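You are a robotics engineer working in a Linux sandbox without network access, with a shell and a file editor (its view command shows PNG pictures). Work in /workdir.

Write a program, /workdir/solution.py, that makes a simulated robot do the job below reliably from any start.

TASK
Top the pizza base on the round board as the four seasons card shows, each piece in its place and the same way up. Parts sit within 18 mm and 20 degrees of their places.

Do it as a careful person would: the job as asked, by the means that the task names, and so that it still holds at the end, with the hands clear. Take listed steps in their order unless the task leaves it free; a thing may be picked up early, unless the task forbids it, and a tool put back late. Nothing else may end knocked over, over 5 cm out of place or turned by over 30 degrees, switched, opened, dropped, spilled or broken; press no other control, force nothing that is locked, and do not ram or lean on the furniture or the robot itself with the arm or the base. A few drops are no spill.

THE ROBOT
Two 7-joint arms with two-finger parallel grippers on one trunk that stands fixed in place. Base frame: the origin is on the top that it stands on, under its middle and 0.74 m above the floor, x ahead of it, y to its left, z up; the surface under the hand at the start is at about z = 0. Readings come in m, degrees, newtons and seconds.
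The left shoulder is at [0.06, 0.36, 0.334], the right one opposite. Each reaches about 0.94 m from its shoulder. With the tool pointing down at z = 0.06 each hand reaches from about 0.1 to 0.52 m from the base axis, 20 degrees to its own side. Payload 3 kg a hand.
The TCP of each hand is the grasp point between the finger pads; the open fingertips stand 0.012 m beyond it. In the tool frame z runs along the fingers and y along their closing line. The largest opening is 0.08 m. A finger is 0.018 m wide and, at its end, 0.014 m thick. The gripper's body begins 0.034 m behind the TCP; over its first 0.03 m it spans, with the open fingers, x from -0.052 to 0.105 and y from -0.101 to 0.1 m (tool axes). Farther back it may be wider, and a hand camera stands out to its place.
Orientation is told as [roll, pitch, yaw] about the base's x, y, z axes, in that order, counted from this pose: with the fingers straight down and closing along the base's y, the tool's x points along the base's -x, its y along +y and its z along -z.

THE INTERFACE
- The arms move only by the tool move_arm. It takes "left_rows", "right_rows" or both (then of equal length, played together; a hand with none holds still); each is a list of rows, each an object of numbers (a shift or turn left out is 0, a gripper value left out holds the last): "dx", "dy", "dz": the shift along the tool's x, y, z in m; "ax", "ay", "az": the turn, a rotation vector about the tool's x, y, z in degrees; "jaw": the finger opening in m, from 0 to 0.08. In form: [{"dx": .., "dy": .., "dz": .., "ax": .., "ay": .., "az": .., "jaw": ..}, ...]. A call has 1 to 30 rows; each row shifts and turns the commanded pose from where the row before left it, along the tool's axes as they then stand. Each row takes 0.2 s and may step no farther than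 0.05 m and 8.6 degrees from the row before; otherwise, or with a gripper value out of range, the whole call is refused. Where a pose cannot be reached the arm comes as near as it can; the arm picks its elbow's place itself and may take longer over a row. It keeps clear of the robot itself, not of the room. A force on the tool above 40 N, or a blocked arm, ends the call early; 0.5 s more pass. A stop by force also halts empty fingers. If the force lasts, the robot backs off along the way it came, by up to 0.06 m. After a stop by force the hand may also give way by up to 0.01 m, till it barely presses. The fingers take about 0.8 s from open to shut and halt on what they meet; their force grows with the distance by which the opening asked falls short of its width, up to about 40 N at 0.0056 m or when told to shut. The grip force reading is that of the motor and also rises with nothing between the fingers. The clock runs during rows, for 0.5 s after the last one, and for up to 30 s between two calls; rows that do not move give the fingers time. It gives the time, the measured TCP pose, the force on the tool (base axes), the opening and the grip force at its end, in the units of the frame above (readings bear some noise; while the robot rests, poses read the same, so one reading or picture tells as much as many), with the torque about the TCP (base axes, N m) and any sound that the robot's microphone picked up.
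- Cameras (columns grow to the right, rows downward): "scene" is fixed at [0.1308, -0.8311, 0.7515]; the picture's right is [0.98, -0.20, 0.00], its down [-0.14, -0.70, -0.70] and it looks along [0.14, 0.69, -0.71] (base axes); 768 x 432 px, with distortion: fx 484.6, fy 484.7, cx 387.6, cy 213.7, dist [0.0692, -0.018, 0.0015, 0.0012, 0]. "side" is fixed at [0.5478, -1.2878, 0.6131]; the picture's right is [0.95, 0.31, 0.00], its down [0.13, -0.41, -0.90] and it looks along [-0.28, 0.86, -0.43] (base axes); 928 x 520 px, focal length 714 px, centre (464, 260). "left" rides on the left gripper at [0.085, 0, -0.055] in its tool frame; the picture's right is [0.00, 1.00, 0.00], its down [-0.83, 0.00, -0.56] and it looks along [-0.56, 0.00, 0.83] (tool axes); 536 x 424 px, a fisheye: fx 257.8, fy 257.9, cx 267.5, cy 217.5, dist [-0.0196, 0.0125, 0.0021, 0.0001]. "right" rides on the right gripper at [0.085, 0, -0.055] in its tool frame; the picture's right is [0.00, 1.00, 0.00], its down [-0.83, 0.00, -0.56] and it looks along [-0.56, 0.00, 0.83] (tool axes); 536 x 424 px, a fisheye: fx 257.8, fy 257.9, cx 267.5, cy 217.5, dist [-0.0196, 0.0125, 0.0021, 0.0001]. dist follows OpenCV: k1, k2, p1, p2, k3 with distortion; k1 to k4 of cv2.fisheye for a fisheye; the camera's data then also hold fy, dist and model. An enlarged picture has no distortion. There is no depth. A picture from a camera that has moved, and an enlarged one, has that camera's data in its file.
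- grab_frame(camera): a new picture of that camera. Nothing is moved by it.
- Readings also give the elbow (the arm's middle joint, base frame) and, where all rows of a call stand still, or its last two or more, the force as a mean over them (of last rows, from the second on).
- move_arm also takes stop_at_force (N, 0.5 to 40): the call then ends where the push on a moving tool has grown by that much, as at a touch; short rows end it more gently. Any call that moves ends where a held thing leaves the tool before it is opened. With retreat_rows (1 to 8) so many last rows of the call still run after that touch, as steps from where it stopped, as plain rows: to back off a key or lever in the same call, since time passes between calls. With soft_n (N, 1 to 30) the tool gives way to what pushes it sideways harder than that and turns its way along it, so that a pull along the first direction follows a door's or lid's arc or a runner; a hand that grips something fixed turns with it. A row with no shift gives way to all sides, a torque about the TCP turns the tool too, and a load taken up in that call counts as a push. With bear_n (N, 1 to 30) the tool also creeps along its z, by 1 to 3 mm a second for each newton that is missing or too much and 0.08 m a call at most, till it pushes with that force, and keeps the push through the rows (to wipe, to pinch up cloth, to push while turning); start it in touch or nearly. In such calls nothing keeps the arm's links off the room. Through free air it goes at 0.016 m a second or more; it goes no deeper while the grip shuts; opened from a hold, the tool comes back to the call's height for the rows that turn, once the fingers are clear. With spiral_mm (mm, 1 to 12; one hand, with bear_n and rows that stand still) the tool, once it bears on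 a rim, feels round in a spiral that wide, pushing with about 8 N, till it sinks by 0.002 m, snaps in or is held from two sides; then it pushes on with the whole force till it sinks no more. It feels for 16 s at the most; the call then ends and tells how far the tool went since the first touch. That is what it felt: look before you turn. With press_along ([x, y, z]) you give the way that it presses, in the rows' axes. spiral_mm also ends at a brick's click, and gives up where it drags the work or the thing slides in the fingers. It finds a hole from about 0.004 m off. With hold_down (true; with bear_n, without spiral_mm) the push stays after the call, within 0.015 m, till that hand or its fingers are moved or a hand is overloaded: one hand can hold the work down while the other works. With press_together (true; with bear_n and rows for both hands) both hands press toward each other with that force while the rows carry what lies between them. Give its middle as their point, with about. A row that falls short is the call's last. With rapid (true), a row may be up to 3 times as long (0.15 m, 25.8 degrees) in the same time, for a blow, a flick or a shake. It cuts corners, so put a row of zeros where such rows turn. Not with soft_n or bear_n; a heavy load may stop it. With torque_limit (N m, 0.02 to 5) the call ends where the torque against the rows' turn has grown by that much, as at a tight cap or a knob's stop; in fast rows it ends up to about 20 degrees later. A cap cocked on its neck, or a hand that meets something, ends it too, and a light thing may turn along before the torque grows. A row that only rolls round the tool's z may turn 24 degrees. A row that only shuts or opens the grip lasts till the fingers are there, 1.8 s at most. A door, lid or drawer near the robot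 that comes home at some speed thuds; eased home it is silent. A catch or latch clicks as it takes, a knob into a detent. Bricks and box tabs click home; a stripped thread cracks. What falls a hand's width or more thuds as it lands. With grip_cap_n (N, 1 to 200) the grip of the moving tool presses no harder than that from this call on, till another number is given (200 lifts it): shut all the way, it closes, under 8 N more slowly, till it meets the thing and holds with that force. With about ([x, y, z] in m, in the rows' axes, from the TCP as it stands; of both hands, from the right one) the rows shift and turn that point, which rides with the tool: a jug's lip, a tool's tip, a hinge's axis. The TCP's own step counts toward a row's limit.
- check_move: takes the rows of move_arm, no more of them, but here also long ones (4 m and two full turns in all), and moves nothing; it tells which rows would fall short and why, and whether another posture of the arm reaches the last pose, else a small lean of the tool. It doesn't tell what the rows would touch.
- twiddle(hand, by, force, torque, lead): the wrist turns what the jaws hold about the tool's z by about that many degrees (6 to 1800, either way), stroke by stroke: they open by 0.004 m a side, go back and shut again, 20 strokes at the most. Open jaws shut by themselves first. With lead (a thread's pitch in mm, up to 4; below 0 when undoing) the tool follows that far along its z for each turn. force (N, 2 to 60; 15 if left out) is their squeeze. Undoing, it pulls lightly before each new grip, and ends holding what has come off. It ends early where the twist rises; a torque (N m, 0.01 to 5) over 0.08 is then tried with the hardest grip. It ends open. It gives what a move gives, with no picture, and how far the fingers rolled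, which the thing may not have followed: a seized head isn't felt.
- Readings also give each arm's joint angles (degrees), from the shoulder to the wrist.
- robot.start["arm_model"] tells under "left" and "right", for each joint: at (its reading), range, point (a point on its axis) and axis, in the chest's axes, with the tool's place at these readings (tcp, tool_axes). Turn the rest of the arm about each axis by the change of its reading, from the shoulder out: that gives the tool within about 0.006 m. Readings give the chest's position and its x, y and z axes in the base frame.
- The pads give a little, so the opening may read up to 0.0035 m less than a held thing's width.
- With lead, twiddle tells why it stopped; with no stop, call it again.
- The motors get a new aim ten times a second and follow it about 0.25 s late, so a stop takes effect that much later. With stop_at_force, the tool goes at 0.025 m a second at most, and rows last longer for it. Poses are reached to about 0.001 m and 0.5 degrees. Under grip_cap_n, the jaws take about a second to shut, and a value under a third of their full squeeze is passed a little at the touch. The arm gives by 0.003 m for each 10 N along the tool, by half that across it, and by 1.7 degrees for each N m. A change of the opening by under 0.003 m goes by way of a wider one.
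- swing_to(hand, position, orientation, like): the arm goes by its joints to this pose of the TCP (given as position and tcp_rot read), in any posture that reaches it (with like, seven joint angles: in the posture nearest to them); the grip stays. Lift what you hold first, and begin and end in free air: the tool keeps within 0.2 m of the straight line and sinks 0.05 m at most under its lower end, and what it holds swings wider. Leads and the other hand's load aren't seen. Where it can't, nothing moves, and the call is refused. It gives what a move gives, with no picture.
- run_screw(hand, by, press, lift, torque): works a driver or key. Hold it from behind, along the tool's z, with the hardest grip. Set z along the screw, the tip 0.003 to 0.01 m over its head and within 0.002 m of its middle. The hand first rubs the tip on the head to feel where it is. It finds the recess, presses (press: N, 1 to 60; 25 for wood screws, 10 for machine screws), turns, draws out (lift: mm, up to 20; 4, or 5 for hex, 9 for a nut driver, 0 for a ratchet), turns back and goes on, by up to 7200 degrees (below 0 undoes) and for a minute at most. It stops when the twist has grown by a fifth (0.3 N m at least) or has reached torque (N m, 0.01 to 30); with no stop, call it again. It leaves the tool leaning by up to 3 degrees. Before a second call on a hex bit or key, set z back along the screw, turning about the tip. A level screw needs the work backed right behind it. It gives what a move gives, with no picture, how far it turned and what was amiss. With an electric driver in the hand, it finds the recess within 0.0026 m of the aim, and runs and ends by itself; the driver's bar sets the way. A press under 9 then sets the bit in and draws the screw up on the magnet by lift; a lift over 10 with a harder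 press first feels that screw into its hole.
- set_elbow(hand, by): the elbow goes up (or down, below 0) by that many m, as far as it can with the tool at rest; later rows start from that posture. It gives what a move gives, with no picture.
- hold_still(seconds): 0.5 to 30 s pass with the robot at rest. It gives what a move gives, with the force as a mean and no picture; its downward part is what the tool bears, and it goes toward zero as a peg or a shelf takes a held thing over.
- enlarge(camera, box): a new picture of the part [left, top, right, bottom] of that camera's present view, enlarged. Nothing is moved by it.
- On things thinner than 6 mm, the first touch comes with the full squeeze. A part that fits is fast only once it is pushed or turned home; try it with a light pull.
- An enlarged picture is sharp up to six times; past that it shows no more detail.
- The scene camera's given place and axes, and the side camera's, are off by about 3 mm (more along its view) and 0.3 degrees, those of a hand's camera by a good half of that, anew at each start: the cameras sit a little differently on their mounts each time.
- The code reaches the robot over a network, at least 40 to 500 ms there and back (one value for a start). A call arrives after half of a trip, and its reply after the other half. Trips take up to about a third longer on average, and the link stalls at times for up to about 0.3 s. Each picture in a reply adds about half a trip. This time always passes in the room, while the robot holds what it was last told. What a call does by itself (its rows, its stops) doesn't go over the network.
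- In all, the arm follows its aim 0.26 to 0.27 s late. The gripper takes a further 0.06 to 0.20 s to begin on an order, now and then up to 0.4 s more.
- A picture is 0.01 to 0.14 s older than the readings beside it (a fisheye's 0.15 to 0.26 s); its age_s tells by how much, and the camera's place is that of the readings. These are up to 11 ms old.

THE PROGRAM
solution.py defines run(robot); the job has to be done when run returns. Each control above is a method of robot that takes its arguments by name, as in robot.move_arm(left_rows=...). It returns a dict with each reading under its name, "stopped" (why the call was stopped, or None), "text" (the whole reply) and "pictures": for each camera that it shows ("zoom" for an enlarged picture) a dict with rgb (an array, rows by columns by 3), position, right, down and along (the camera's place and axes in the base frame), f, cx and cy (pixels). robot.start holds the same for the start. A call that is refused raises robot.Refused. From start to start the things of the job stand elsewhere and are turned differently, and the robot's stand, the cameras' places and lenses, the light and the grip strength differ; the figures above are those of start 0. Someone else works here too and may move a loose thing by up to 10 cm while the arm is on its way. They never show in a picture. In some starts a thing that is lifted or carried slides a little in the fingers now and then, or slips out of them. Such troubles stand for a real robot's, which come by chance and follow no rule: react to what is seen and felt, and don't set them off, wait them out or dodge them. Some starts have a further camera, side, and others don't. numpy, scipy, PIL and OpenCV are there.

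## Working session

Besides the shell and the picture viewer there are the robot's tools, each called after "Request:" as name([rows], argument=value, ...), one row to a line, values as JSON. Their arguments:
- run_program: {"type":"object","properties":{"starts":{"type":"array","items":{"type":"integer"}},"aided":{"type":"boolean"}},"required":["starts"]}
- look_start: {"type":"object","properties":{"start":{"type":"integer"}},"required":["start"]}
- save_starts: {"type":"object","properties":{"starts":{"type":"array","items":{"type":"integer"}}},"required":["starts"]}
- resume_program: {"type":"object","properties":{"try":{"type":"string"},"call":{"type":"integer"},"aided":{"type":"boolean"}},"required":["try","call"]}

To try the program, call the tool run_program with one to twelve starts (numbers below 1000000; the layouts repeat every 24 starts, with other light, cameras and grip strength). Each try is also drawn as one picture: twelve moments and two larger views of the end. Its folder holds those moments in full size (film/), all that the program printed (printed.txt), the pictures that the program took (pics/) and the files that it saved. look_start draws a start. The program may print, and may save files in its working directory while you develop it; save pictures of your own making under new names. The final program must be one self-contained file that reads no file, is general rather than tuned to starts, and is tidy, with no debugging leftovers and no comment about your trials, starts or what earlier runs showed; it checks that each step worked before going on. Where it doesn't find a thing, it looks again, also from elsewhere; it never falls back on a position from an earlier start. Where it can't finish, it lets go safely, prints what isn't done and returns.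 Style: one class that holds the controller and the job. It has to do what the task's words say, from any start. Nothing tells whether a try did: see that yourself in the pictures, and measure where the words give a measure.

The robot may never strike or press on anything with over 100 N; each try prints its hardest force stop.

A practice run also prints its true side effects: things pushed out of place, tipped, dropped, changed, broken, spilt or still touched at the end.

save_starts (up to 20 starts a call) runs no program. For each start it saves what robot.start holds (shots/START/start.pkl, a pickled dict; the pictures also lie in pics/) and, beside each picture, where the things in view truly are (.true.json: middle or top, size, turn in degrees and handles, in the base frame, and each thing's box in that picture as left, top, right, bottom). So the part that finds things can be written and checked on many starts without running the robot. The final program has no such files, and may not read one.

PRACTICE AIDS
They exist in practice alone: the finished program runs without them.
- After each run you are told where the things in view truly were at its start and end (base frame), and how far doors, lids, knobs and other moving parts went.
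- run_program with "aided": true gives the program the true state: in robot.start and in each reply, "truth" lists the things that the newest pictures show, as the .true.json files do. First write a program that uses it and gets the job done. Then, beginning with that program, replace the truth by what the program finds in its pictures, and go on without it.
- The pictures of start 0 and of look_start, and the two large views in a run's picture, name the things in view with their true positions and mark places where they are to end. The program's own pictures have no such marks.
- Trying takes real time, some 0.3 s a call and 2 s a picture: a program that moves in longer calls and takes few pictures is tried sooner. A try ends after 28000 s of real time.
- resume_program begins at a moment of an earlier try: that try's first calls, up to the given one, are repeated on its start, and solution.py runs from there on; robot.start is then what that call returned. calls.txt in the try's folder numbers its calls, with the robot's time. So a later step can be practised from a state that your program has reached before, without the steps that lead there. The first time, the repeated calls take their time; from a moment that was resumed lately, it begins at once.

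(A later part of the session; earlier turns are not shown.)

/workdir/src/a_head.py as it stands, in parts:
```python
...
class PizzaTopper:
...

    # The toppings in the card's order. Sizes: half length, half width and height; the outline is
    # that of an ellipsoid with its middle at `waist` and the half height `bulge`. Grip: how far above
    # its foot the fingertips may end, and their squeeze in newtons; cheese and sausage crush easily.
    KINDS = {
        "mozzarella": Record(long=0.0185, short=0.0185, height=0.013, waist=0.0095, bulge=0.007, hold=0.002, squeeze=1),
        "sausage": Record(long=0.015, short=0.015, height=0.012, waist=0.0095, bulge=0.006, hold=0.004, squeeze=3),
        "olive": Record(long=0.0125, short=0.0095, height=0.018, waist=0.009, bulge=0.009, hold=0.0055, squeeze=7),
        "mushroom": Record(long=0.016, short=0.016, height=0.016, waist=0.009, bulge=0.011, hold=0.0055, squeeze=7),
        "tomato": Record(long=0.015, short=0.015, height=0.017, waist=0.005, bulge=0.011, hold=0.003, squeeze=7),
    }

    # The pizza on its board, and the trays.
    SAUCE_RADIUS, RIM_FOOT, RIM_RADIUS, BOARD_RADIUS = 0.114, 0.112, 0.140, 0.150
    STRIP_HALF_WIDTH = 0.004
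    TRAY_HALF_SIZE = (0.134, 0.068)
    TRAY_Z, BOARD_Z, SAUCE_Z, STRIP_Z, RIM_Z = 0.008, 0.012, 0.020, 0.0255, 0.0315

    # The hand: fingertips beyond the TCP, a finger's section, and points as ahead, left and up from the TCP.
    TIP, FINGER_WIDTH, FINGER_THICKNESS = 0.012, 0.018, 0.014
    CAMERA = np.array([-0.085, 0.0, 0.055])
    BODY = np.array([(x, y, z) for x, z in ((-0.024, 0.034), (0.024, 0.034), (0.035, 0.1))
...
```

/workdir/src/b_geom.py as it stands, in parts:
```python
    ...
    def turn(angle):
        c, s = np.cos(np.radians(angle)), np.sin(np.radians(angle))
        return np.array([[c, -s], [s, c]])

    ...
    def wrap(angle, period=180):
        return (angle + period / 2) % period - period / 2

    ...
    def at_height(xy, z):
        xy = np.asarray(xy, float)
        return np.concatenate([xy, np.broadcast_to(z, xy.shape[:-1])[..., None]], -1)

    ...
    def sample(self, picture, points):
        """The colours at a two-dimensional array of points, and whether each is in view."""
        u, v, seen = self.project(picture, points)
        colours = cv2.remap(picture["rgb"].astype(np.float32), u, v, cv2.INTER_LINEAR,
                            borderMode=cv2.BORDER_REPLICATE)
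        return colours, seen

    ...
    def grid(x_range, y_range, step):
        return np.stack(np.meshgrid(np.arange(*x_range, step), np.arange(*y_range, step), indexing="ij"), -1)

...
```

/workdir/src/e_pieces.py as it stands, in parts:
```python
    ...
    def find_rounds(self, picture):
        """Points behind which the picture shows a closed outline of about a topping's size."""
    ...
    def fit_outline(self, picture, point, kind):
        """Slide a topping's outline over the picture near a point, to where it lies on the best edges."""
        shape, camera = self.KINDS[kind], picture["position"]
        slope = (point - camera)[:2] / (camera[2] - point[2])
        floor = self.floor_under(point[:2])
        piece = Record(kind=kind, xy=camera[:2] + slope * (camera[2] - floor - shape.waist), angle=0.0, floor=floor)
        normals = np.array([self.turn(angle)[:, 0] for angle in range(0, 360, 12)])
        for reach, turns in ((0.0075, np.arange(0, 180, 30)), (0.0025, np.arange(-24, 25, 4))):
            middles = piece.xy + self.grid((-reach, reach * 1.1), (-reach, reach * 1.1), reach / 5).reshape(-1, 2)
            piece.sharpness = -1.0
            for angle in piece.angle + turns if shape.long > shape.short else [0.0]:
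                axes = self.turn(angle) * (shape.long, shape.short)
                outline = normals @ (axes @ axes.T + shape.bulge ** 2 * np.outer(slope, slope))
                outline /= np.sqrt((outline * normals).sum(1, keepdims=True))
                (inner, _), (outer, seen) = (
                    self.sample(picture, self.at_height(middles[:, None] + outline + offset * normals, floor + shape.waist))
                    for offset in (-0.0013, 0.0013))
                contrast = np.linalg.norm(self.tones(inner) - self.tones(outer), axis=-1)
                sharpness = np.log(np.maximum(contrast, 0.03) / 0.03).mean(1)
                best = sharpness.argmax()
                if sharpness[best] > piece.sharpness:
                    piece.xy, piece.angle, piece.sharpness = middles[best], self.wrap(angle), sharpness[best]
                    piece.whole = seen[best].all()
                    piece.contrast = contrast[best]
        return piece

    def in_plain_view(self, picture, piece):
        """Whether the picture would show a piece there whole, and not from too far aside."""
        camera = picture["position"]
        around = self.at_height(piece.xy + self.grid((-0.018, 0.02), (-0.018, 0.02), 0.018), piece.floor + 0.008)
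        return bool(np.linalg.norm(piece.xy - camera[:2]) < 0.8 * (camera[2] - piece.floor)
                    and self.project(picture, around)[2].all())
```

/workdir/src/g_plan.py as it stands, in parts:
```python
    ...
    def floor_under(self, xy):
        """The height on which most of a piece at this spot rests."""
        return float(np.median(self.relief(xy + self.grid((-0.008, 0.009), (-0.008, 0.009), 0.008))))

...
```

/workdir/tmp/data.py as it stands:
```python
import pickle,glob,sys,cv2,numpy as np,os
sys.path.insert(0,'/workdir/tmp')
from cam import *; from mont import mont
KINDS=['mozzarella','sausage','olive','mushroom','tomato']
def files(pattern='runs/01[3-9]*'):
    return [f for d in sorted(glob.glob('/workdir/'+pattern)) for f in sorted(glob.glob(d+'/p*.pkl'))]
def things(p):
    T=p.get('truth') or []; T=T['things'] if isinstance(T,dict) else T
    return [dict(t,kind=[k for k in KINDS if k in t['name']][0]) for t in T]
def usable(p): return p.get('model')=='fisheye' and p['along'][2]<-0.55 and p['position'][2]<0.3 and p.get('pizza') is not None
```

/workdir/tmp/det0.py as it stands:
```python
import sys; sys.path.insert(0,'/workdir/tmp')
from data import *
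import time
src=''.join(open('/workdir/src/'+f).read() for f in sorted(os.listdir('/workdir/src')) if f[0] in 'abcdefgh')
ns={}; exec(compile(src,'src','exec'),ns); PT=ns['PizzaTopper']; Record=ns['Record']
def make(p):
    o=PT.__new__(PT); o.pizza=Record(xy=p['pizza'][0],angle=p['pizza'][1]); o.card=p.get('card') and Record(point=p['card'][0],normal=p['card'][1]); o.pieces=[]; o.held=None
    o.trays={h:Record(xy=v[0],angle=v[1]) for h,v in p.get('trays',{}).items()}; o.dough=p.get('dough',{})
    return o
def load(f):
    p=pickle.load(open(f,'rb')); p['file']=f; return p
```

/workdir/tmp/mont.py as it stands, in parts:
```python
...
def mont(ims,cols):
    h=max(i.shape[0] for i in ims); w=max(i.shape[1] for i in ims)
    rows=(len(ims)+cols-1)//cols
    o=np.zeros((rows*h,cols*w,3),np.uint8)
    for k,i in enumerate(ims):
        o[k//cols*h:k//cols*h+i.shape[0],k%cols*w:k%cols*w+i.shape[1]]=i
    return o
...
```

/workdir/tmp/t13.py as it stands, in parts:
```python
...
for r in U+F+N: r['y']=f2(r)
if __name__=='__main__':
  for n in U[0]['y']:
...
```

```bash
cd /workdir && python3 - <<'EOF'
import re
s=open('src/e_pieces.py').read()
s=s.replace("""                    piece.whole = seen[best].all()
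                    piece.contrast = contrast[best]
        return piece
""","""                    piece.whole = seen[best].all()
        return piece

    def read_face(self, picture, piece):
        \"\"\"What a piece's top shows: its tones, how blotchy they are, and how strongly small specks,
        a light boss or a dark hole stand out.\"\"\"
        patch = self.grid((-0.018, 0.0181), (-0.018, 0.0181), 0.0006)
        radius, size = np.linalg.norm(patch, axis=-1), self.KINDS[piece.kind].short
        tones = self.tones(self.sample(picture, self.at_height(piece.xy + patch, piece.floor + 0.009))[0])
        face = np.median(tones[radius < 0.75 * size], axis=0)
        green = tones[..., 2] - tones[..., 0] / 2
        fine = cv2.GaussianBlur(green, (0, 0), 1.2) - cv2.GaussianBlur(green, (0, 0), 3.5)
        specks = fine[(fine == cv2.dilate(fine, np.ones((3, 3), np.uint8))) & (radius < 0.0115)]
        dot, ring = radius < 0.003, (radius > 0.006) & (radius < 0.009)
        coarse = cv2.filter2D(tones[..., 2], -1, np.float32(dot / dot.sum() - ring / ring.sum())[14:-14, 14:-14])
        return Record(tones=face, specks=np.sort(np.r_[specks, np.zeros(6)])[-6],
                      boss=coarse[radius < 0.008].max(), hole=-coarse[radius < 0.005].min(),
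                      blotches=np.percentile(np.linalg.norm((tones - face)[radius < 0.85 * size, :2], axis=-1), 90))

    def tone_misfit(self, picture, kind, tones):
        \"\"\"How far these tones are from a topping's, next to the dough; 1 is the edge of its range.\"\"\"
        dough = self.dough.get(picture["hand"], self.pizza.dough)
        usual, spread = self.TONES[kind]
        return np.abs((tones - dough - usual) / spread)

    def identify(self, picture, point, kind):
        \"\"\"The piece of this kind near a point, or None if the picture shows something else there.
        A mushroom is the right way up if its stalk shows, and a tomato if its seeds do not.\"\"\"
        piece = self.fit_outline(picture, point, kind)
        face = self.read_face(picture, piece)
        misfit = self.tone_misfit(picture, kind, face.tones)
        plain = face.specks < 0.05 and face.boss < 0.36 and face.hole < 0.18 and face.blotches < 0.17
        flipped = {"mushroom": face.boss < 0.36, "tomato": face.specks > 0.085}.get(kind, False)
        sharpness, marked_right = {
            "mozzarella": (1.6, plain),
            "sausage": (2.2, face.specks > 0.03 and face.hole < 0.25 and face.blotches < 0.45),
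            "olive": (2.55, True),
            "mushroom": (2.0, plain) if flipped else (1.85, face.blotches < 0.3),
            "tomato": (1.9, face.hole < 0.3) if flipped else (2.45, face.hole < 0.2)}[kind]
        if not (piece.whole and marked_right and piece.sharpness > sharpness and misfit.max() < 1.1):
            return None
        xy = piece.xy
        if flipped and kind == "tomato":
            shape, camera = self.KINDS[kind], picture["position"]
            xy = xy + (camera[:2] - xy) * (shape.height - 2 * shape.waist) / (camera[2] - piece.floor - shape.waist)
        return Record(kind=kind, xy=xy, floor=piece.floor, angle=piece.angle, flipped=float(flipped),
                      score=piece.sharpness - 0.5 * misfit @ misfit, missed=0, tries=0)

    def spot_pieces(self, picture):
        \"\"\"The toppings that a picture shows. Of two readings of the same thing the better one counts.\"\"\"
        camera, found = picture["position"], []
        patch = self.at_height(self.grid((-0.006, 0.0061), (-0.006, 0.0061), 0.002), 0.0)
        for point in self.find_rounds(picture):
            behind_card = self.card and (point - self.card.point) @ self.card.normal < 0.01
            if behind_card or np.linalg.norm((point - camera)[:2]) > 1.1 * (camera[2] - point[2]):
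                continue
            tones = np.median(self.tones(self.sample(picture, point + patch)[0]), axis=(0, 1))
            found += [self.identify(picture, point, kind) for kind in self.KINDS
                      if self.tone_misfit(picture, kind, tones).max() < 1.7]
        pieces = []
        for piece in sorted(filter(None, found), key=lambda piece: -piece.score):
            if all(np.linalg.norm(piece.xy - other.xy) > 0.017 for other in pieces):
                pieces.append(piece)
        return pieces
""")
open('src/e_pieces.py','w').write(s)
s=open('src/a_head.py').read()
s=s.replace("""    # The pizza on its board, and the trays.
""","""    # Their redness, yellowness and lightness less the dough's: the usual values and how far they range.
    TONES = {
        "mozzarella": ((-0.11, -0.21, 0.0), (0.12, 0.13, 0.65)),
        "sausage": ((0.36, -0.13, -0.45), (0.34, 0.17, 0.75)),
        "olive": ((0.0, -0.29, -1.35), (0.2, 0.17, 0.7)),
        "mushroom": ((0.03, -0.04, -0.45), (0.17, 0.2, 0.95)),
        "tomato": ((0.73, 0.45, -0.5), (0.32, 0.47, 0.8)),
    }

    # The pizza on its board, and the trays.
""")
open('src/a_head.py','w').write(s)
s=open('tmp/det0.py').read()
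s=s.replace("angle=p['pizza'][1]);","angle=p['pizza'][1],dough=None);")
open('tmp/det0.py','w').write(s)
EOF
cat > tmp/e1.py <<'EOF'
from det0 import *
from multiprocessing import Pool
def one(f):
    cv2.setNumThreads(1)
    p=load(f); o=make(p); t=time.time(); S=o.spot_pieces(p); dt=time.time()-t
    T=[t for t in things(p)]
    out=[]
    used=set()
    for t in T:
        xy=np.array(t['centre'][:2])
        if t['foot_top_z'][0]>0.04: continue
        plain=o.in_plain_view(p,Record(xy=xy,floor=o.floor_under(xy)))
        d=[np.linalg.norm(s.xy-xy) for s in S]
        i=int(np.argmin(d)) if d and min(d)<0.014 else None
        if i is not None: used.add(i)
        out.append(dict(f=f,t=t,plain=plain,s=None if i is None else vars(S[i]),h=p['position'][2],by=p.get('by')))
    for i,s in enumerate(S):
        if i not in used: out.append(dict(f=f,t=None,s=vars(s),h=p['position'][2],plain=o.in_plain_view(p,s),by=p.get('by')))
    return out,dt
if __name__=='__main__':
    fs=sorted(f for pat in sys.argv[1:] or ['*'] for f in glob.glob('/workdir/tmp/set/'+pat+'.pkl'))
    with Pool(2) as P: res=P.map(one,fs,8)
    R=[r for o,_ in res for r in o]; print(len(fs),'time',np.mean([d for _,d in res]),np.max([d for _,d in res]))
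    pickle.dump(R,open('/workdir/tmp/ev.pkl','wb'))
EOF
cat > tmp/e2.py <<'EOF'
from det0 import *
np.set_printoptions(precision=1,suppress=True,linewidth=200)
R=pickle.load(open('/workdir/tmp/ev.pkl','rb'))
def crops(L,out,cols=12):
    ims=[]
    for r in L:
        p=load(r['f']); o=make(p); xy=r['s']['xy'] if r['s'] else np.array(r['t']['centre'][:2])
        c,_=o.sample(p,o.at_height(xy+o.grid((.04,-.04),(.04,-.04),-.0008),o.floor_under(xy)+.009))
        im=np.ascontiguousarray(c[...,::-1].astype(np.uint8))
        cv2.putText(im,'%s>%s'%(r['t']['kind'][:3]+'!'*(r['t']['tilt']>60) if r['t'] else '-',r['s']['kind'][:3]+'!'*int(r['s']['flipped']) if r['s'] else '-'),(1,10),0,.35,(0,255,0),1); cv2.putText(im,os.path.basename(r['f'])[1:-4],(1,97),0,.33,(0,255,255),1); ims.append(im)
    cv2.imwrite(out,mont(ims,cols))
miss=[r for r in R if r['t'] and r['plain'] and not r['s']]
wrong=[r for r in R if r['t'] and r['s'] and r['s']['kind']!=r['t']['kind']]
flip=[r for r in R if r['t'] and r['s'] and r['s']['kind']==r['t']['kind'] and r['t']['kind'] in('tomato','mushroom') and (r['t']['tilt']>60)!=bool(r['s']['flipped'])]
false=[r for r in R if not r['t']]
if __name__=='__main__':
    for k in KINDS:
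        for fl in (0,1):
            T=[r for r in R if r['t'] and r['t']['kind']==k and (r['t']['tilt']>60)==fl]
            if not T: continue
            e=np.array([np.linalg.norm(r['s']['xy']-r['t']['centre'][:2])*1000 for r in T if r['s'] and r['h']<0.2])
            print(k,fl,'plain',sum(r['plain'] for r in T),'miss',sum(r['plain'] and not r['s'] for r in T),'found',sum(bool(r['s']) for r in T),'wrong',sum(r['t']['kind']==k and (r['t']['tilt']>60)==fl for r in wrong),'flip',sum(r['t']['kind']==k and (r['t']['tilt']>60)==fl for r in flip),'false',sum(r['s']['kind']==k and r['s']['flipped']==fl for r in false),'err',np.percentile(e,[50,95,99,100]) if len(e) else '')
    a=np.array([abs(PT.wrap(r['s']['angle']-r['t']['yaw'])) for r in R if r['t'] and r['s'] and r['t']['kind']=='olive' and r['h']<0.2]); print('angle',np.percentile(a,[50,90,95,99,100]))
    crops((wrong+flip)[:24]+false[:36]+miss[:36],'/workdir/tmp/a.png')
EOF
cd tmp && time python3 e1.py && python3 e2.py
```

```text
891 time 0.6101944671335445 1.5670585632324219
mozzarella 0 plain 942 miss 17 found 1126 wrong 7 flip 0 false 50 err [2.  4.  4.9 8.2]
mozzarella 1 plain 10 miss 0 found 12 wrong 0 flip 0 false 0 err [2.3 3.4 3.5 3.5]
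sausage 0 plain 470 miss 4 found 603 wrong 3 flip 0 false 2 err [ 2.6  5.5  8.6 12.7]
sausage 1 plain 1 miss 0 found 1 wrong 0 flip 0 false 0 err [0.2 0.2 0.2 0.2]
olive 0 plain 418 miss 0 found 569 wrong 0 flip 0 false 0 err [2.  4.  4.6 5.7]
mushroom 0 plain 423 miss 0 found 601 wrong 1 flip 0 false 92 err [2.1 4.6 5.5 5.7]
mushroom 1 plain 84 miss 1 found 121 wrong 0 flip 0 false 0 err [2.2 5.3 6.4 6.8]
tomato 0 plain 438 miss 0 found 570 wrong 0 flip 1 false 8 err [2.  4.1 4.5 4.9]
tomato 1 plain 87 miss 3 found 124 wrong 16 flip 3 false 35 err [ 2.7  6.7 10.2 10.6]
angle [ 2.   6.   9.  15.6 88. ]
real	4m34.263s
user	8m55.687s
sys	0m6.236s
```

View /workdir/tmp/a.png

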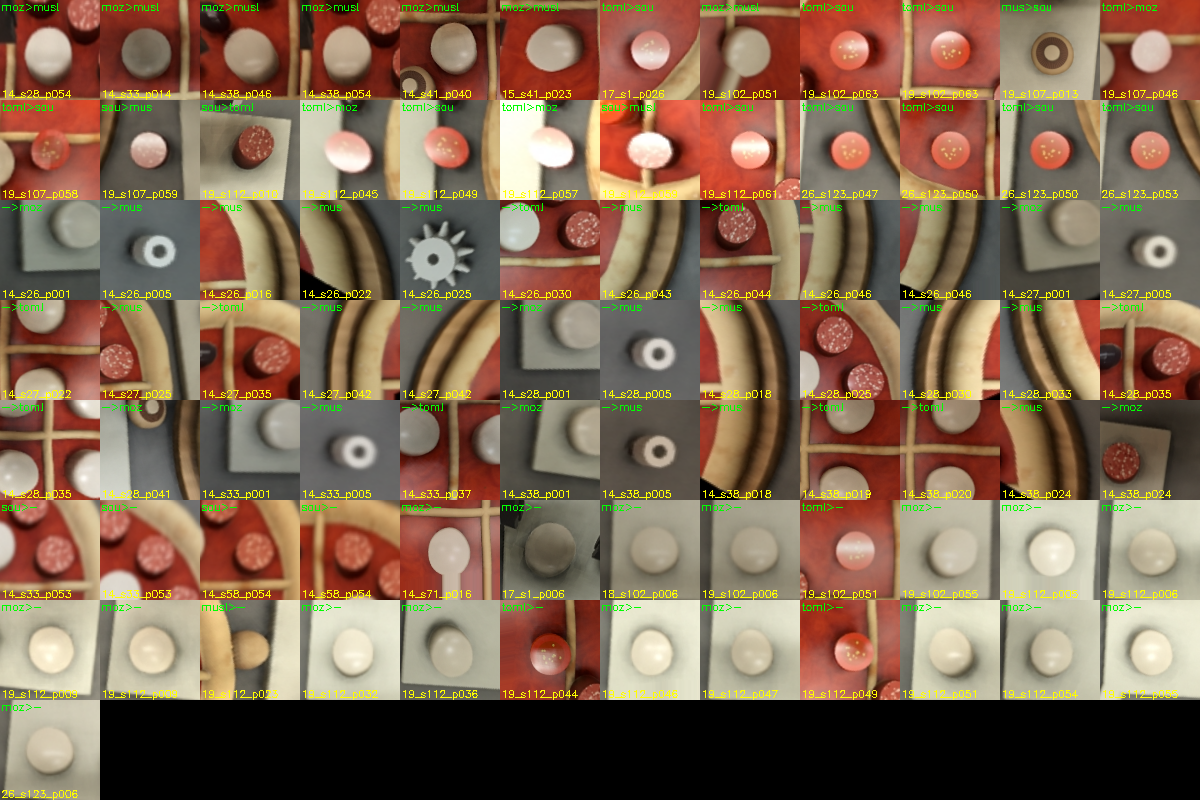

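```bash
cd /workdir/tmp && cat > c1.py <<'EOF'
from det0 import *
from multiprocessing import Pool
def one(f):
    cv2.setNumThreads(1)
    p=load(f); o=make(p); cam=p['position']; out=[]
    T=[t for t in things(p)]
    patch=o.at_height(o.grid((-0.006,0.0061),(-0.006,0.0061),0.002),0.0)
    for point in o.find_rounds(p):
        if (o.card and (point-o.card.point)@o.card.normal<0.01) or np.linalg.norm((point-cam)[:2])>1.1*(cam[2]-point[2]): continue
        tones=np.median(o.tones(o.sample(p,point+patch)[0]),axis=(0,1))
        for k in KINDS:
            pre=o.tone_misfit(p,k,tones).max()
            if pre<2.2:
                q=o.fit_outline(p,point,k)
                if not q.whole: continue
                d=[np.linalg.norm(q.xy-t['centre'][:2]) for t in T]; i=int(np.argmin(d))
                out.append(dict(f=f,kind=k,q=vars(q),pre=pre,d=d[i],t=T[i],h=cam[2],slope=np.linalg.norm(q.xy-cam[:2])/(cam[2]-q.floor)))
    return out
if __name__=='__main__':
    fs=sorted(f for pat in sys.argv[1:] or ['*'] for f in glob.glob('/workdir/tmp/set/'+pat+'.pkl'))
    with Pool(2) as P: res=P.map(one,fs,8)
    R=[r for o in res for r in o]; print(len(fs),len(R))
    pickle.dump(R,open('/workdir/tmp/c1.pkl','wb'))
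EOF
time python3 c1.py
```

```text
891 96227
real	5m13.256s
user	10m10.706s
sys	0m6.339s
```

```bash
cd /workdir/tmp && cat > c2.py <<'EOF'
from det0 import *
from multiprocessing import Pool
import itertools
normals=np.array([PT.turn(a)[:,0] for a in range(0,360,10)]); tang=normals[:,::-1]*(-1,1)
def feats(o,p,r):
    q=Record(**r['q']); sh=PT.KINDS[q.kind]; cam=p['position']
    f=o.read_face(p,q); x=dict(vars(f)); x['mis']=o.tone_misfit(p,q.kind,f.tones); x['tones']=f.tones-p['dough'][p['hand']]
    if x['mis'].max()>2.0: return None
    slope=(q.xy-cam[:2])/(cam[2]-q.floor-sh.waist)
    axes=o.turn(q.angle)*(sh.long,sh.short)
    outline=normals@(axes@axes.T+sh.bulge**2*np.outer(slope,slope)); outline/=np.sqrt((outline*normals).sum(1,keepdims=True))
    offs=np.arange(-0.003,0.0031,0.001)
    def T(v): return o.tones(o.sample(p,o.at_height(q.xy+outline+offs[:,None,None]*normals+v,q.floor+sh.waist))[0])
    across=np.linalg.norm(T(.001*normals)-T(-.001*normals),axis=-1); along=np.linalg.norm(T(.001*tang)-T(-.001*tang),axis=-1)
    x['across']=np.float16(across); x['along']=np.float16(along)
    rr=np.arange(0,0.0241,0.001)
    x['polar']=np.float16(o.tones(o.sample(p,o.at_height(q.xy+rr[:,None,None]*normals,q.floor+0.009))[0])-p['dough'][p['hand']])
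    return x
def one(L):
    cv2.setNumThreads(1)
    p=load(L[0]['f']); o=make(p); out=[]
    for r in L:
        r['x']=feats(o,p,r)
        if r['x']: out.append(r)
    return out
if __name__=='__main__':
    R=[r for r in pickle.load(open('c1.pkl','rb')) if r['q']['sharpness']>1.1]; print(len(R))
    G=[list(g) for _,g in itertools.groupby(R,key=lambda r:r['f'])]
    with Pool(2) as P: res=P.map(one,G,8)
    R=[r for o in res for r in o]; print(len(R))
    pickle.dump(R,open('c2.pkl','wb'))
EOF
time python3 c2.py
cat > c3.py <<'EOF'
from det0 import *
np.set_printoptions(precision=2,suppress=True,linewidth=220)
R=pickle.load(open('c2.pkl','rb'))
R=[r for r in R if r['t']['foot_top_z'][0]<0.04 or r['d']>0.02]
def best(L):
    D={}
    for r in L:
        k=(r['f'],r['t']['name'],r['kind'])
        if k not in D or r['q']['sharpness']>D[k]['q']['sharpness']: D[k]=r
    return list(D.values())
def crops(L,out,cols=12):
    ims=[]
    for r in L:
        p=load(r['f']); o=make(p); q=r['q']
        c,_=o.sample(p,o.at_height(q['xy']+o.grid((.04,-.04),(.04,-.04),-.0008),q['floor']+.009))
        im=np.ascontiguousarray(c[...,::-1].astype(np.uint8))
        cv2.putText(im,'%s %s'%(r['kind'][:3],r.get('txt','')),(1,10),0,.35,(0,255,0),1); cv2.putText(im,os.path.basename(r['f'])[1:-4],(1,97),0,.33,(0,255,255),1); ims.append(im)
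    cv2.imwrite(out,mont(ims,cols))
def groups(k):
    T=best([r for r in R if r['kind']==k and r['d']<0.009 and r['t']['kind']==k])
    fl=lambda r:r['t']['tilt']>=60 and k in('tomato','mushroom')
    return [r for r in T if not fl(r)],[r for r in T if fl(r)],[r for r in R if r['kind']==k and r['d']>0.02 and r['x']['mis'].max()<1.15]
if __name__=='__main__':
  def rnd(r,w,floor,half,top=9):
    a,b=(r['x'][n].astype(float)[3-half:4+half] for n in('across','along'))
    return np.log(np.clip((a-w*b).max(0),floor,top)/floor).mean()
  for k in KINDS:
    U,F,N=groups(k); print(k,len(U),len(F),len(N))
    opts={'sharp':lambda r:r['q']['sharpness']}
    for w,fl,half,top in ((1,.01,1,9),(1,.01,2,9),(2,.01,1,9),(2,.01,2,9),(2,.005,2,.1),(3,.005,2,.1),(2,.005,3,.1),(1,.01,2,.1)): opts[w,fl,half,top]=lambda r,a=(w,fl,half,top):rnd(r,*a)
    for n,fn in opts.items():
        t=np.array([fn(r) for r in U+F]); z=np.array([fn(r) for r in N]); th=np.percentile(t,[0,0.3,1,3])
        print('  ',str(n).ljust(22),th,[int((z>=v).sum()) for v in th])
EOF
python3 c3.py
```

```text
81800
72734
mozzarella 591 0 3304
   sharp                  [1.22 1.44 1.67 1.73] [2082, 860, 324, 264]
   (1, 0.01, 1, 9)        [1.95 2.02 2.53 2.65] [202, 178, 30, 17]
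   (1, 0.01, 2, 9)        [2.05 2.2  2.55 2.66] [247, 227, 179, 164]
   (2, 0.01, 1, 9)        [1.64 1.74 2.37 2.48] [118, 87, 5, 2]
   (2, 0.01, 2, 9)        [1.73 1.96 2.39 2.5 ] [219, 193, 103, 75]
   (2, 0.005, 2, 0.1)     [1.82 2.12 2.56 2.76] [215, 159, 23, 2]
   (3, 0.005, 2, 0.1)     [1.76 1.95 2.37 2.63] [166, 102, 17, 1]
   (2, 0.005, 3, 0.1)     [1.85 2.24 2.57 2.77] [227, 205, 118, 7]
   (1, 0.01, 2, 0.1)      [1.52 1.72 2.   2.16] [267, 208, 107, 5]
sausage 346 0 9425
   sharp                  [2.07 2.08 2.37 2.53] [327, 294, 8, 4]
   (1, 0.01, 1, 9)        [2.09 2.3  2.9  3.16] [155, 21, 5, 4]
   (1, 0.01, 2, 9)        [2.36 2.52 3.1  3.33] [77, 18, 5, 4]
   (2, 0.01, 1, 9)        [1.42 1.62 2.27 2.6 ] [98, 15, 5, 5]
   (2, 0.01, 2, 9)        [1.74 1.77 2.57 2.8 ] [23, 16, 5, 5]
   (2, 0.005, 2, 0.1)     [1.82 2.   2.32 2.46] [25, 9, 5, 5]
   (3, 0.005, 2, 0.1)     [1.23 1.35 1.98 2.2 ] [70, 24, 5, 5]
   (2, 0.005, 3, 0.1)     [2.07 2.11 2.45 2.64] [10, 9, 5, 5]
   (1, 0.01, 2, 0.1)      [1.86 1.88 2.04 2.13] [17, 14, 5, 5]
olive 309 0 2010
   sharp                  [2.75 2.78 2.88 2.95] [0, 0, 0, 0]
   (1, 0.01, 1, 9)        [3.63 3.64 3.67 3.77] [0, 0, 0, 0]
   (1, 0.01, 2, 9)        [3.66 3.68 3.73 3.79] [0, 0, 0, 0]
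   (2, 0.01, 1, 9)        [3.15 3.16 3.23 3.49] [0, 0, 0, 0]
   (2, 0.01, 2, 9)        [3.31 3.33 3.35 3.53] [0, 0, 0, 0]
   (2, 0.005, 2, 0.1)     [2.66 2.71 2.8  2.91] [5, 4, 3, 1]
   (3, 0.005, 2, 0.1)     [2.41 2.47 2.61 2.67] [3, 2, 2, 1]
   (2, 0.005, 3, 0.1)     [2.66 2.76 2.89 2.95] [13, 8, 2, 0]
   (1, 0.01, 2, 0.1)      [2.29 2.3  2.3  2.3 ] [2, 0, 0, 0]
mushroom 322 100 9776
   sharp                  [1.84 1.97 2.02 2.15] [450, 207, 178, 115]
   (1, 0.01, 1, 9)        [2.32 2.72 2.87 3.  ] [195, 155, 114, 74]
   (1, 0.01, 2, 9)        [2.33 2.83 2.94 3.05] [202, 164, 138, 100]
   (2, 0.01, 1, 9)        [2.14 2.34 2.48 2.7 ] [191, 154, 121, 67]
   (2, 0.01, 2, 9)        [2.16 2.5  2.67 2.79] [195, 160, 112, 77]
   (2, 0.005, 2, 0.1)     [1.92 2.52 2.74 2.84] [207, 118, 8, 0]
   (3, 0.005, 2, 0.1)     [1.84 1.96 2.46 2.62] [198, 196, 48, 9]
   (2, 0.005, 3, 0.1)     [1.96 2.61 2.79 2.9 ] [226, 97, 18, 0]
   (1, 0.01, 2, 0.1)      [1.52 2.12 2.24 2.28] [349, 47, 0, 0]
tomato 293 78 6510
   sharp                  [1.92 1.93 2.06 2.3 ] [1211, 1154, 637, 116]
   (1, 0.01, 1, 9)        [2.23 2.25 2.3  3.19] [230, 201, 150, 68]
   (1, 0.01, 2, 9)        [2.4  2.42 2.58 3.34] [263, 233, 107, 68]
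   (2, 0.01, 1, 9)        [1.49 1.56 1.69 2.49] [201, 135, 85, 69]
   (2, 0.01, 2, 9)        [1.78 1.79 1.86 2.83] [112, 108, 94, 69]
   (2, 0.005, 2, 0.1)     [1.78 1.94 2.   2.6 ] [123, 81, 78, 68]
   (3, 0.005, 2, 0.1)     [1.22 1.5  1.59 1.88] [205, 87, 77, 69]
   (2, 0.005, 3, 0.1)     [1.95 2.06 2.16 2.7 ] [112, 85, 77, 68]
   (1, 0.01, 2, 0.1)      [1.78 1.79 1.86 2.18] [196, 182, 110, 68]
real	1m39.477s
user	3m5.485s
sys	0m2.930s
```

```bash
cd /workdir/tmp && sed -i "s/k=(r\['f'\],r\['t'\]\['name'\],r\['kind'\])/k=(r['f'],tuple(r['t']['centre']),r['kind'])/" c3.py && cat > c4.py <<'EOF'
from c3 import *
def rnd(r,w,floor,half,top=9):
    a,b=(r['x'][n].astype(float)[3-half:4+half] for n in('across','along'))
    return np.log(np.clip((a-w*b).max(0),floor,top)/floor).mean()/np.log(top/floor)
L=[]
for k in KINDS:
    U,F,N=groups(k); print(k,len(U),len(F),len(N))
    for a in ((2,.005,2,.1),(2,.005,1,.1),(1.5,.005,2,.1),(1.5,.01,1,.15),(1.5,.01,2,.2)):
        t=np.array([rnd(r,*a) for r in U+F]); z=np.array([rnd(r,*a) for r in N]); th=np.percentile(t,[0,0.3,1,3,10])
        print('  ',str(a).ljust(22),th,[int((z>=v).sum()) for v in th])
    for r in U+F+N: r['v']=rnd(r,2,.005,2,.1); r['txt']='%.2f %.1f'%(r['v'],r['q']['sharpness'])
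    L+=sorted(U+F,key=lambda r:r['v'])[:12]+sorted(N,key=lambda r:-r['v'])[:12]
crops(L,'a.png')
EOF
python3 c4.py
```

```text
mozzarella 1157 0 3304
   (2, 0.005, 2, 0.1)     [0.52 0.71 0.87 0.92 0.98] [254, 158, 16, 2, 0]
   (2, 0.005, 1, 0.1)     [0.48 0.68 0.84 0.9  0.97] [163, 14, 0, 0, 0]
   (1.5, 0.005, 2, 0.1)   [0.56 0.75 0.89 0.94 0.99] [301, 182, 24, 2, 0]
   (1.5, 0.01, 1, 0.15)   [0.48 0.62 0.79 0.85 0.93] [222, 56, 0, 0, 0]
   (1.5, 0.01, 2, 0.2)    [0.51 0.62 0.75 0.81 0.89] [254, 211, 102, 45, 2]
sausage 617 0 9425
   (2, 0.005, 2, 0.1)     [0.61 0.67 0.74 0.83 0.94] [25, 10, 5, 5, 4]
   (2, 0.005, 1, 0.1)     [0.51 0.54 0.64 0.76 0.89] [46, 21, 6, 5, 4]
   (1.5, 0.005, 2, 0.1)   [0.71 0.75 0.82 0.91 0.97] [22, 10, 5, 5, 4]
   (1.5, 0.01, 1, 0.15)   [0.52 0.6  0.67 0.8  0.92] [110, 10, 5, 5, 4]
   (1.5, 0.01, 2, 0.2)    [0.63 0.65 0.75 0.86 0.94] [15, 7, 5, 5, 4]
olive 569 0 2010
   (2, 0.005, 2, 0.1)     [0.81 0.86 0.91 0.97 0.99] [11, 7, 4, 1, 0]
   (2, 0.005, 1, 0.1)     [0.74 0.82 0.87 0.93 0.97] [8, 6, 3, 2, 0]
   (1.5, 0.005, 2, 0.1)   [0.91 0.93 0.95 0.99 1.  ] [9, 7, 4, 0, 0]
   (1.5, 0.01, 1, 0.15)   [0.83 0.88 0.91 0.95 0.99] [6, 3, 2, 1, 0]
   (1.5, 0.01, 2, 0.2)    [0.85 0.91 0.93 0.98 1.  ] [7, 4, 3, 0, 0]
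mushroom 601 124 9776
   (2, 0.005, 2, 0.1)     [0.64 0.84 0.89 0.94 0.98] [207, 129, 28, 0, 0]
   (2, 0.005, 1, 0.1)     [0.63 0.76 0.82 0.9  0.94] [199, 172, 78, 9, 0]
   (1.5, 0.005, 2, 0.1)   [0.66 0.85 0.94 0.97 0.99] [235, 176, 8, 0, 0]
   (1.5, 0.01, 1, 0.15)   [0.6  0.8  0.85 0.91 0.95] [198, 121, 30, 1, 0]
   (1.5, 0.01, 2, 0.2)    [0.62 0.82 0.88 0.91 0.94] [200, 118, 11, 0, 0]
tomato 569 115 6510
   (2, 0.005, 2, 0.1)     [0.57 0.62 0.65 0.76 0.98] [169, 93, 80, 69, 67]
   (2, 0.005, 1, 0.1)     [0.48 0.53 0.59 0.67 0.96] [311, 114, 80, 70, 68]
   (1.5, 0.005, 2, 0.1)   [0.67 0.71 0.74 0.86 1.  ] [221, 106, 85, 69, 66]
   (1.5, 0.01, 1, 0.15)   [0.58 0.59 0.64 0.74 0.97] [109, 101, 73, 69, 67]
   (1.5, 0.01, 2, 0.2)    [0.61 0.65 0.67 0.78 0.98] [102, 75, 71, 69, 57]
```

View /workdir/tmp/a.png

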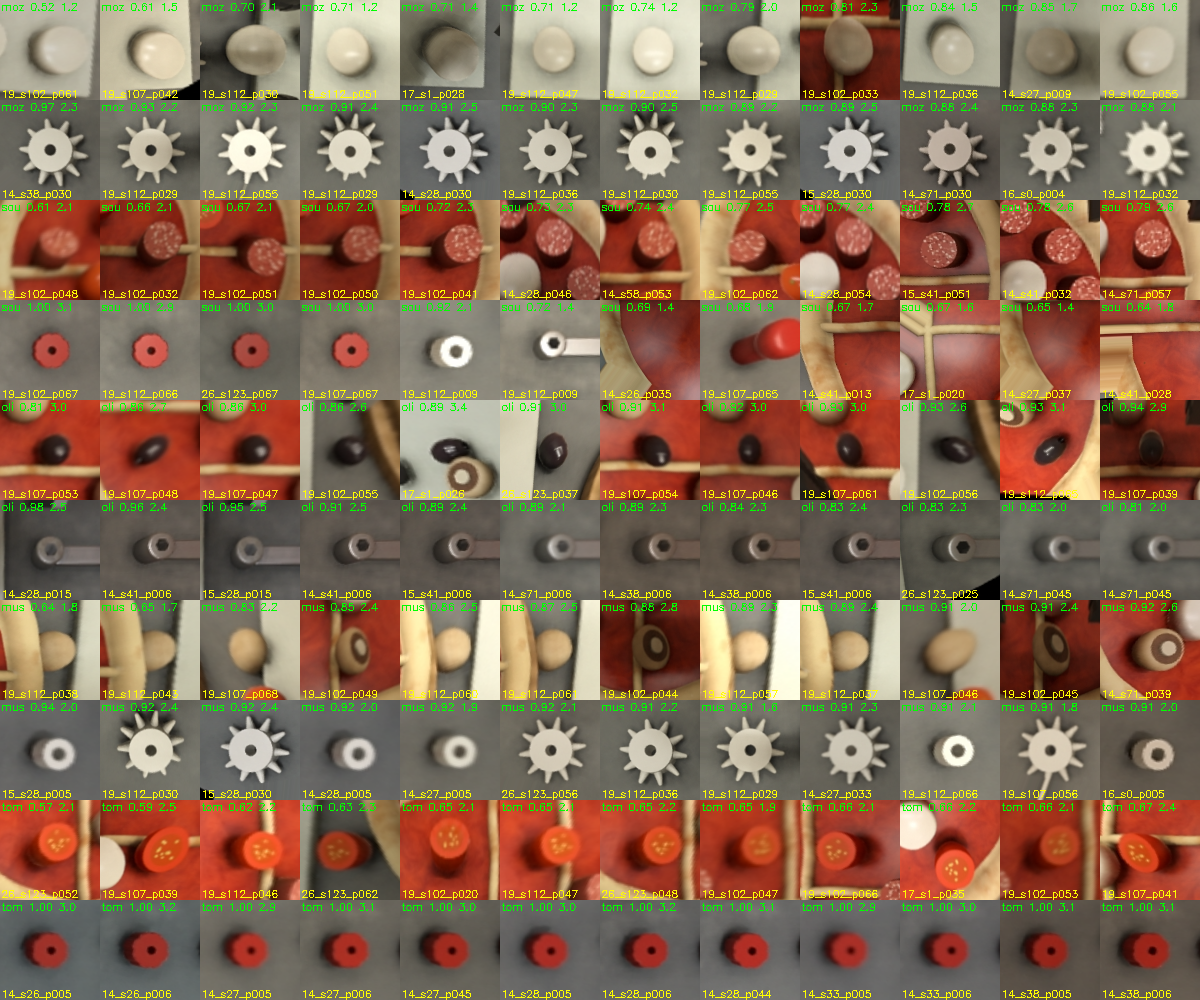

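```bash
cd /workdir/tmp && cat > c5.py <<'EOF'
from det0 import *
from multiprocessing import Pool
np.set_printoptions(precision=1,suppress=True,linewidth=220)
normals = np.array([PT.turn(angle)[:, 0] for angle in range(0, 360, 12)]); tang=normals[:,::-1]*(-1,1)
def fit(self,picture,point,shape,w,lw,floor_,top,hw=0.0012):
    camera=picture['position']
    slope = (point - camera)[:2] / (camera[2] - point[2])
    floor = self.floor_under(point[:2])
    piece = Record(xy=camera[:2] + slope * (camera[2] - floor - shape.waist), angle=0.0, floor=floor)
    for reach, turns in ((0.0075, np.arange(0, 180, 30)), (0.0025, np.arange(-24, 25, 4))):
        middles = piece.xy + self.grid((-reach, reach * 1.1), (-reach, reach * 1.1), reach / 5).reshape(-1, 2)
        piece.sharpness = -1.0
        for angle in piece.angle + turns if shape.long > shape.short else [0.0]:
            axes = self.turn(angle) * (shape.long, shape.short)
            outline = normals @ (axes @ axes.T + shape.bulge ** 2 * np.outer(slope, slope))
            outline /= np.sqrt((outline * normals).sum(1, keepdims=True))
            def con(way):
                a,b=(self.tones(self.sample(picture, self.at_height(middles[:, None] + outline + s*hw * way, floor + shape.waist))[0]) for s in (-1,1))
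                return np.linalg.norm((a-b)*(1,1,lw),axis=-1)
            c=con(normals)-(w*con(tang) if w else 0)
            sharpness = np.log(np.clip(c, floor_,top) / floor_).mean(1)
            best = sharpness.argmax()
            if sharpness[best] > piece.sharpness:
                piece.xy, piece.angle, piece.sharpness = middles[best], self.wrap(angle), sharpness[best]
    return piece
OPT=[(0,1,.03,9),(1,1,.02,9),(1,.5,.02,9),(1,.3,.01,9),(1,.5,.01,.4),(2,.5,.01,9),(0,.3,.02,9)]
def one(f):
    cv2.setNumThreads(1)
    p=load(f); o=make(p); cam=p['position']; out=[]; rng=np.random.default_rng(1)
    for t in things(p):
        c=np.array(t['centre']); fl=o.floor_under(c[:2])
        if t['foot_top_z'][0]>0.04 or not o.in_plain_view(p,Record(xy=c[:2],floor=fl)): continue
        flip=t['tilt']>60 and t['kind'] in('tomato','mushroom')
        if not flip and rng.random()>(0.3 if cam[2]>0.2 or t['kind'] in('olive','mozzarella') else 0.6): continue
        sh=PT.KINDS[t['kind']]; point=cam+(c-cam)*(cam[2]-0.022)/(cam[2]-c[2])+np.r_[rng.normal(0,.002,2),0]
        shapes=[sh]
        if flip and t['kind']=='tomato': shapes=[Record(**{**vars(sh),'waist':w,'bulge':b}) for w,b in((.012,.011),(.013,.005),(.016,0.0))]
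        if t['kind']=='sausage': shapes=[sh,Record(**{**vars(sh),'waist':.012,'bulge':0})]
        for si,s in enumerate(shapes):
            for a in OPT:
                q=fit(o,p,point,s,*a); out.append((t['kind'],flip,si,a,cam[2],np.linalg.norm(q.xy-c[:2])*1000,abs(o.wrap(q.angle-t['yaw'])),q.sharpness,f))
    return out
if __name__=='__main__':
    fs=sorted(glob.glob('/workdir/tmp/set/*.pkl'))
    with Pool(2) as P: R=[r for o in P.map(one,fs,8) for r in o]
    pickle.dump(R,open('c5.pkl','wb'))
    for key in sorted({r[:3] for r in R}):
        print(key)
        for a in OPT:
            L=[r for r in R if r[:3]==key and r[3]==a]; e=np.array([r[5] for r in L if r[4]<0.2])
            print('  ',str(a).ljust(22),len(e),np.percentile(e,[50,90,98,100]),np.percentile([r[6] for r in L if r[4]<.2],[50,90,98,100]) if key[0]=='olive' else '','sharp',np.percentile([r[7] for r in L],[0,1,5,50]))
EOF
time python3 c5.py
```

```text
('mozzarella', False, 0)
   (0, 1, 0.03, 9)        77 [1.8 3.2 4.3 6.9]  sharp [1.6 1.6 1.8 3.2]
   (1, 1, 0.02, 9)        77 [1.9 3.2 4.1 6.4]  sharp [1.8 1.9 2.1 3.5]
   (1, 0.5, 0.02, 9)      77 [1.9 3.2 4.1 6.9]  sharp [1.1 1.2 1.4 3.1]
   (1, 0.3, 0.01, 9)      77 [1.8 3.2 4.1 6.4]  sharp [1.3 1.4 1.7 3.6]
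   (1, 0.5, 0.01, 0.4)    77 [1.9 3.2 4.5 7. ]  sharp [1.8 1.9 2.1 3.6]
   (2, 0.5, 0.01, 9)      77 [1.9 3.2 4.1 6.4]  sharp [1.5 1.6 1.9 3.7]
   (0, 0.3, 0.02, 9)      77 [1.8 3.2 4.3 7.3]  sharp [0.9 0.9 1.1 3. ]
('mushroom', False, 0)
   (0, 1, 0.03, 9)        189 [2.2 3.8 5.1 6.4]  sharp [2.  2.1 2.1 2.7]
   (1, 1, 0.02, 9)        189 [2.1 3.7 5.3 7.3]  sharp [2.1 2.1 2.3 2.9]
   (1, 0.5, 0.02, 9)      189 [2.  3.6 5.3 6.8]  sharp [1.8 1.9 2.1 2.7]
   (1, 0.3, 0.01, 9)      189 [1.9 3.3 5.1 6.8]  sharp [2.4 2.5 2.7 3.2]
   (1, 0.5, 0.01, 0.4)    189 [2.1 3.5 5.1 6.6]  sharp [2.5 2.6 2.8 3.3]
   (2, 0.5, 0.01, 9)      189 [2.  3.6 5.3 6.8]  sharp [2.2 2.3 2.5 3.2]
   (0, 0.3, 0.02, 9)      189 [2.  3.5 5.1 6.4]  sharp [1.9 1.9 2.2 2.7]
('mushroom', True, 0)
   (0, 1, 0.03, 9)        37 [ 2.2  4.5  7.6 14.5]  sharp [1.7 2.1 2.2 2.6]
   (1, 1, 0.02, 9)        37 [ 2.1  4.6  7.8 15. ]  sharp [1.7 2.  2.3 2.8]
   (1, 0.5, 0.02, 9)      37 [ 2.4  4.6  7.5 15. ]  sharp [1.4 1.6 2.  2.6]
   (1, 0.3, 0.01, 9)      37 [ 2.3  4.6  7.3 13.9]  sharp [1.7 2.  2.5 3.2]
   (1, 0.5, 0.01, 0.4)    37 [ 2.4  4.6  7.8 15. ]  sharp [1.9 2.2 2.7 3.3]
   (2, 0.5, 0.01, 9)      37 [ 2.3  4.5  7.6 14.4]  sharp [1.7 1.8 2.2 3.1]
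   (0, 0.3, 0.02, 9)      37 [ 2.1  4.5  7.4 13.4]  sharp [1.6 1.9 2.1 2.7]
('olive', False, 0)
   (0, 1, 0.03, 9)        48 [2.3 4.  4.7 5. ] [ 3.   7.6 12.2 15. ] sharp [2.8 2.9 2.9 3.2]
   (1, 1, 0.02, 9)        48 [2.3 4.1 4.6 5.5] [2.  7.  8.1 9. ] sharp [3.  3.  3.1 3.4]
   (1, 0.5, 0.02, 9)      48 [2.4 4.6 5.2 6.1] [ 3.   8.  10.3 15. ] sharp [2.5 2.5 2.6 3.1]
   (1, 0.3, 0.01, 9)      48 [2.7 4.6 5.2 6.4] [ 4.   8.  12.1 14. ] sharp [2.9 2.9 2.9 3.5]
   (1, 0.5, 0.01, 0.4)    48 [2.5 4.5 5.2 6.1] [ 4.   8.  12.2 15. ] sharp [3.1 3.2 3.3 3.6]
   (2, 0.5, 0.01, 9)      48 [2.6 4.5 5.2 6.1] [ 3.   8.3 12.1 13. ] sharp [2.6 2.8 3.  3.5]
   (0, 0.3, 0.02, 9)      48 [2.5 4.3 5.2 6.3] [ 2.5 10.3 16.  16. ] sharp [2.3 2.3 2.4 2.9]
('sausage', False, 0)
   (0, 1, 0.03, 9)        166 [2.4 3.9 4.9 5.7]  sharp [2.3 2.5 2.6 3. ]
   (1, 1, 0.02, 9)        166 [2.5 4.1 5.1 6.9]  sharp [2.2 2.2 2.7 3.2]
   (1, 0.5, 0.02, 9)      166 [2.5 4.  4.9 5.4]  sharp [1.9 2.  2.3 3. ]
   (1, 0.3, 0.01, 9)      166 [2.5 4.  5.  6.3]  sharp [2.3 2.4 2.8 3.6]
   (1, 0.5, 0.01, 0.4)    166 [2.5 3.9 4.8 5.4]  sharp [2.4 2.5 3.  3.5]
   (2, 0.5, 0.01, 9)      166 [2.4 4.  4.9 5.4]  sharp [1.8 1.9 2.5 3.4]
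   (0, 0.3, 0.02, 9)      166 [2.4 3.8 5.  5.8]  sharp [2.1 2.3 2.5 3.1]
('sausage', False, 1)
   (0, 1, 0.03, 9)        166 [2.  3.7 4.6 5.1]  sharp [2.3 2.4 2.6 3. ]
   (1, 1, 0.02, 9)        166 [2.  3.8 4.6 5.4]  sharp [2.1 2.3 2.6 3.2]
   (1, 0.5, 0.02, 9)      166 [2.1 3.7 4.5 5. ]  sharp [1.8 1.9 2.3 3. ]
   (1, 0.3, 0.01, 9)      166 [2.1 3.8 4.4 5. ]  sharp [2.3 2.3 2.7 3.6]
   (1, 0.5, 0.01, 0.4)    166 [2.2 3.8 4.5 4.8]  sharp [2.4 2.5 3.  3.5]
   (2, 0.5, 0.01, 9)      166 [2.1 3.8 4.7 5.6]  sharp [1.6 1.9 2.4 3.4]
   (0, 0.3, 0.02, 9)      166 [2.  3.7 4.4 4.7]  sharp [2.1 2.3 2.5 3.1]
('tomato', False, 0)
   (0, 1, 0.03, 9)        223 [2.1 3.5 4.4 4.7]  sharp [2.5 2.5 2.7 3.2]
   (1, 1, 0.02, 9)        223 [2.  3.6 4.3 5.1]  sharp [2.5 2.6 2.8 3.5]
   (1, 0.5, 0.02, 9)      223 [1.9 3.5 4.3 4.7]  sharp [2.3 2.4 2.6 3.5]
   (1, 0.3, 0.01, 9)      223 [2.  3.5 4.4 4.7]  sharp [2.9 2.9 3.3 4.1]
   (1, 0.5, 0.01, 0.4)    223 [2.2 3.9 4.7 5.6]  sharp [3.  3.  3.3 3.7]
   (2, 0.5, 0.01, 9)      223 [1.9 3.5 4.3 5. ]  sharp [2.3 2.5 2.9 4.1]
   (0, 0.3, 0.02, 9)      223 [2.  3.5 4.2 4.6]  sharp [2.6 2.6 2.9 3.5]
('tomato', True, 0)
   (0, 1, 0.03, 9)        39 [1.9 4.  5.4 6.4]  sharp [2.2 2.3 2.4 2.8]
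   (1, 1, 0.02, 9)        39 [2.  4.  5.5 6.9]  sharp [2.3 2.3 2.5 3. ]
   (1, 0.5, 0.02, 9)      39 [1.9 4.  5.9 6.9]  sharp [2.  2.  2.1 2.6]
   (1, 0.3, 0.01, 9)      39 [2.  4.2 5.9 6.9]  sharp [2.3 2.4 2.6 3.1]
   (1, 0.5, 0.01, 0.4)    39 [2.1 4.2 5.5 6.9]  sharp [2.5 2.5 2.7 3.2]
   (2, 0.5, 0.01, 9)      39 [1.9 4.2 5.9 6.9]  sharp [2.1 2.2 2.4 2.9]
   (0, 0.3, 0.02, 9)      39 [2.5 3.7 5.1 5.1]  sharp [1.9 2.  2.3 2.8]
('tomato', True, 1)
   (0, 1, 0.03, 9)        39 [2.2 3.7 5.5 5.6]  sharp [2.1 2.2 2.4 2.9]
   (1, 1, 0.02, 9)        39 [2.5 3.8 5.  5.1]  sharp [2.2 2.3 2.4 3.1]
   (1, 0.5, 0.02, 9)      39 [2.3 3.6 4.6 5.5]  sharp [1.8 1.9 2.1 2.7]
   (1, 0.3, 0.01, 9)      39 [2.4 3.8 4.7 6. ]  sharp [2.  2.1 2.6 3.1]
   (1, 0.5, 0.01, 0.4)    39 [2.5 3.9 4.5 5.5]  sharp [2.3 2.3 2.6 3.2]
   (2, 0.5, 0.01, 9)      39 [2.2 3.7 5.1 5.4]  sharp [2.1 2.2 2.3 3. ]
   (0, 0.3, 0.02, 9)      39 [2.4 3.8 5.2 7.3]  sharp [1.7 1.8 2.4 2.8]
('tomato', True, 2)
   (0, 1, 0.03, 9)        39 [1.3 3.  4.3 6.7]  sharp [2.1 2.2 2.4 2.9]
   (1, 1, 0.02, 9)        39 [1.4 3.2 4.2 6.1]  sharp [2.2 2.3 2.4 3.1]
   (1, 0.5, 0.02, 9)      39 [1.7 3.4 5.1 6.6]  sharp [1.8 1.9 2.1 2.7]
   (1, 0.3, 0.01, 9)      39 [1.9 3.7 5.1 6.6]  sharp [2.  2.1 2.6 3.1]
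   (1, 0.5, 0.01, 0.4)    39 [1.9 3.3 4.4 6.1]  sharp [2.3 2.3 2.6 3.2]
   (2, 0.5, 0.01, 9)      39 [1.8 3.6 5.  6.5]  sharp [2.  2.1 2.3 2.9]
   (0, 0.3, 0.02, 9)      39 [1.9 3.7 6.4 9. ]  sharp [1.8 1.8 2.4 2.8]
real	0m22.375s
user	0m43.262s
sys	0m0.376s
```

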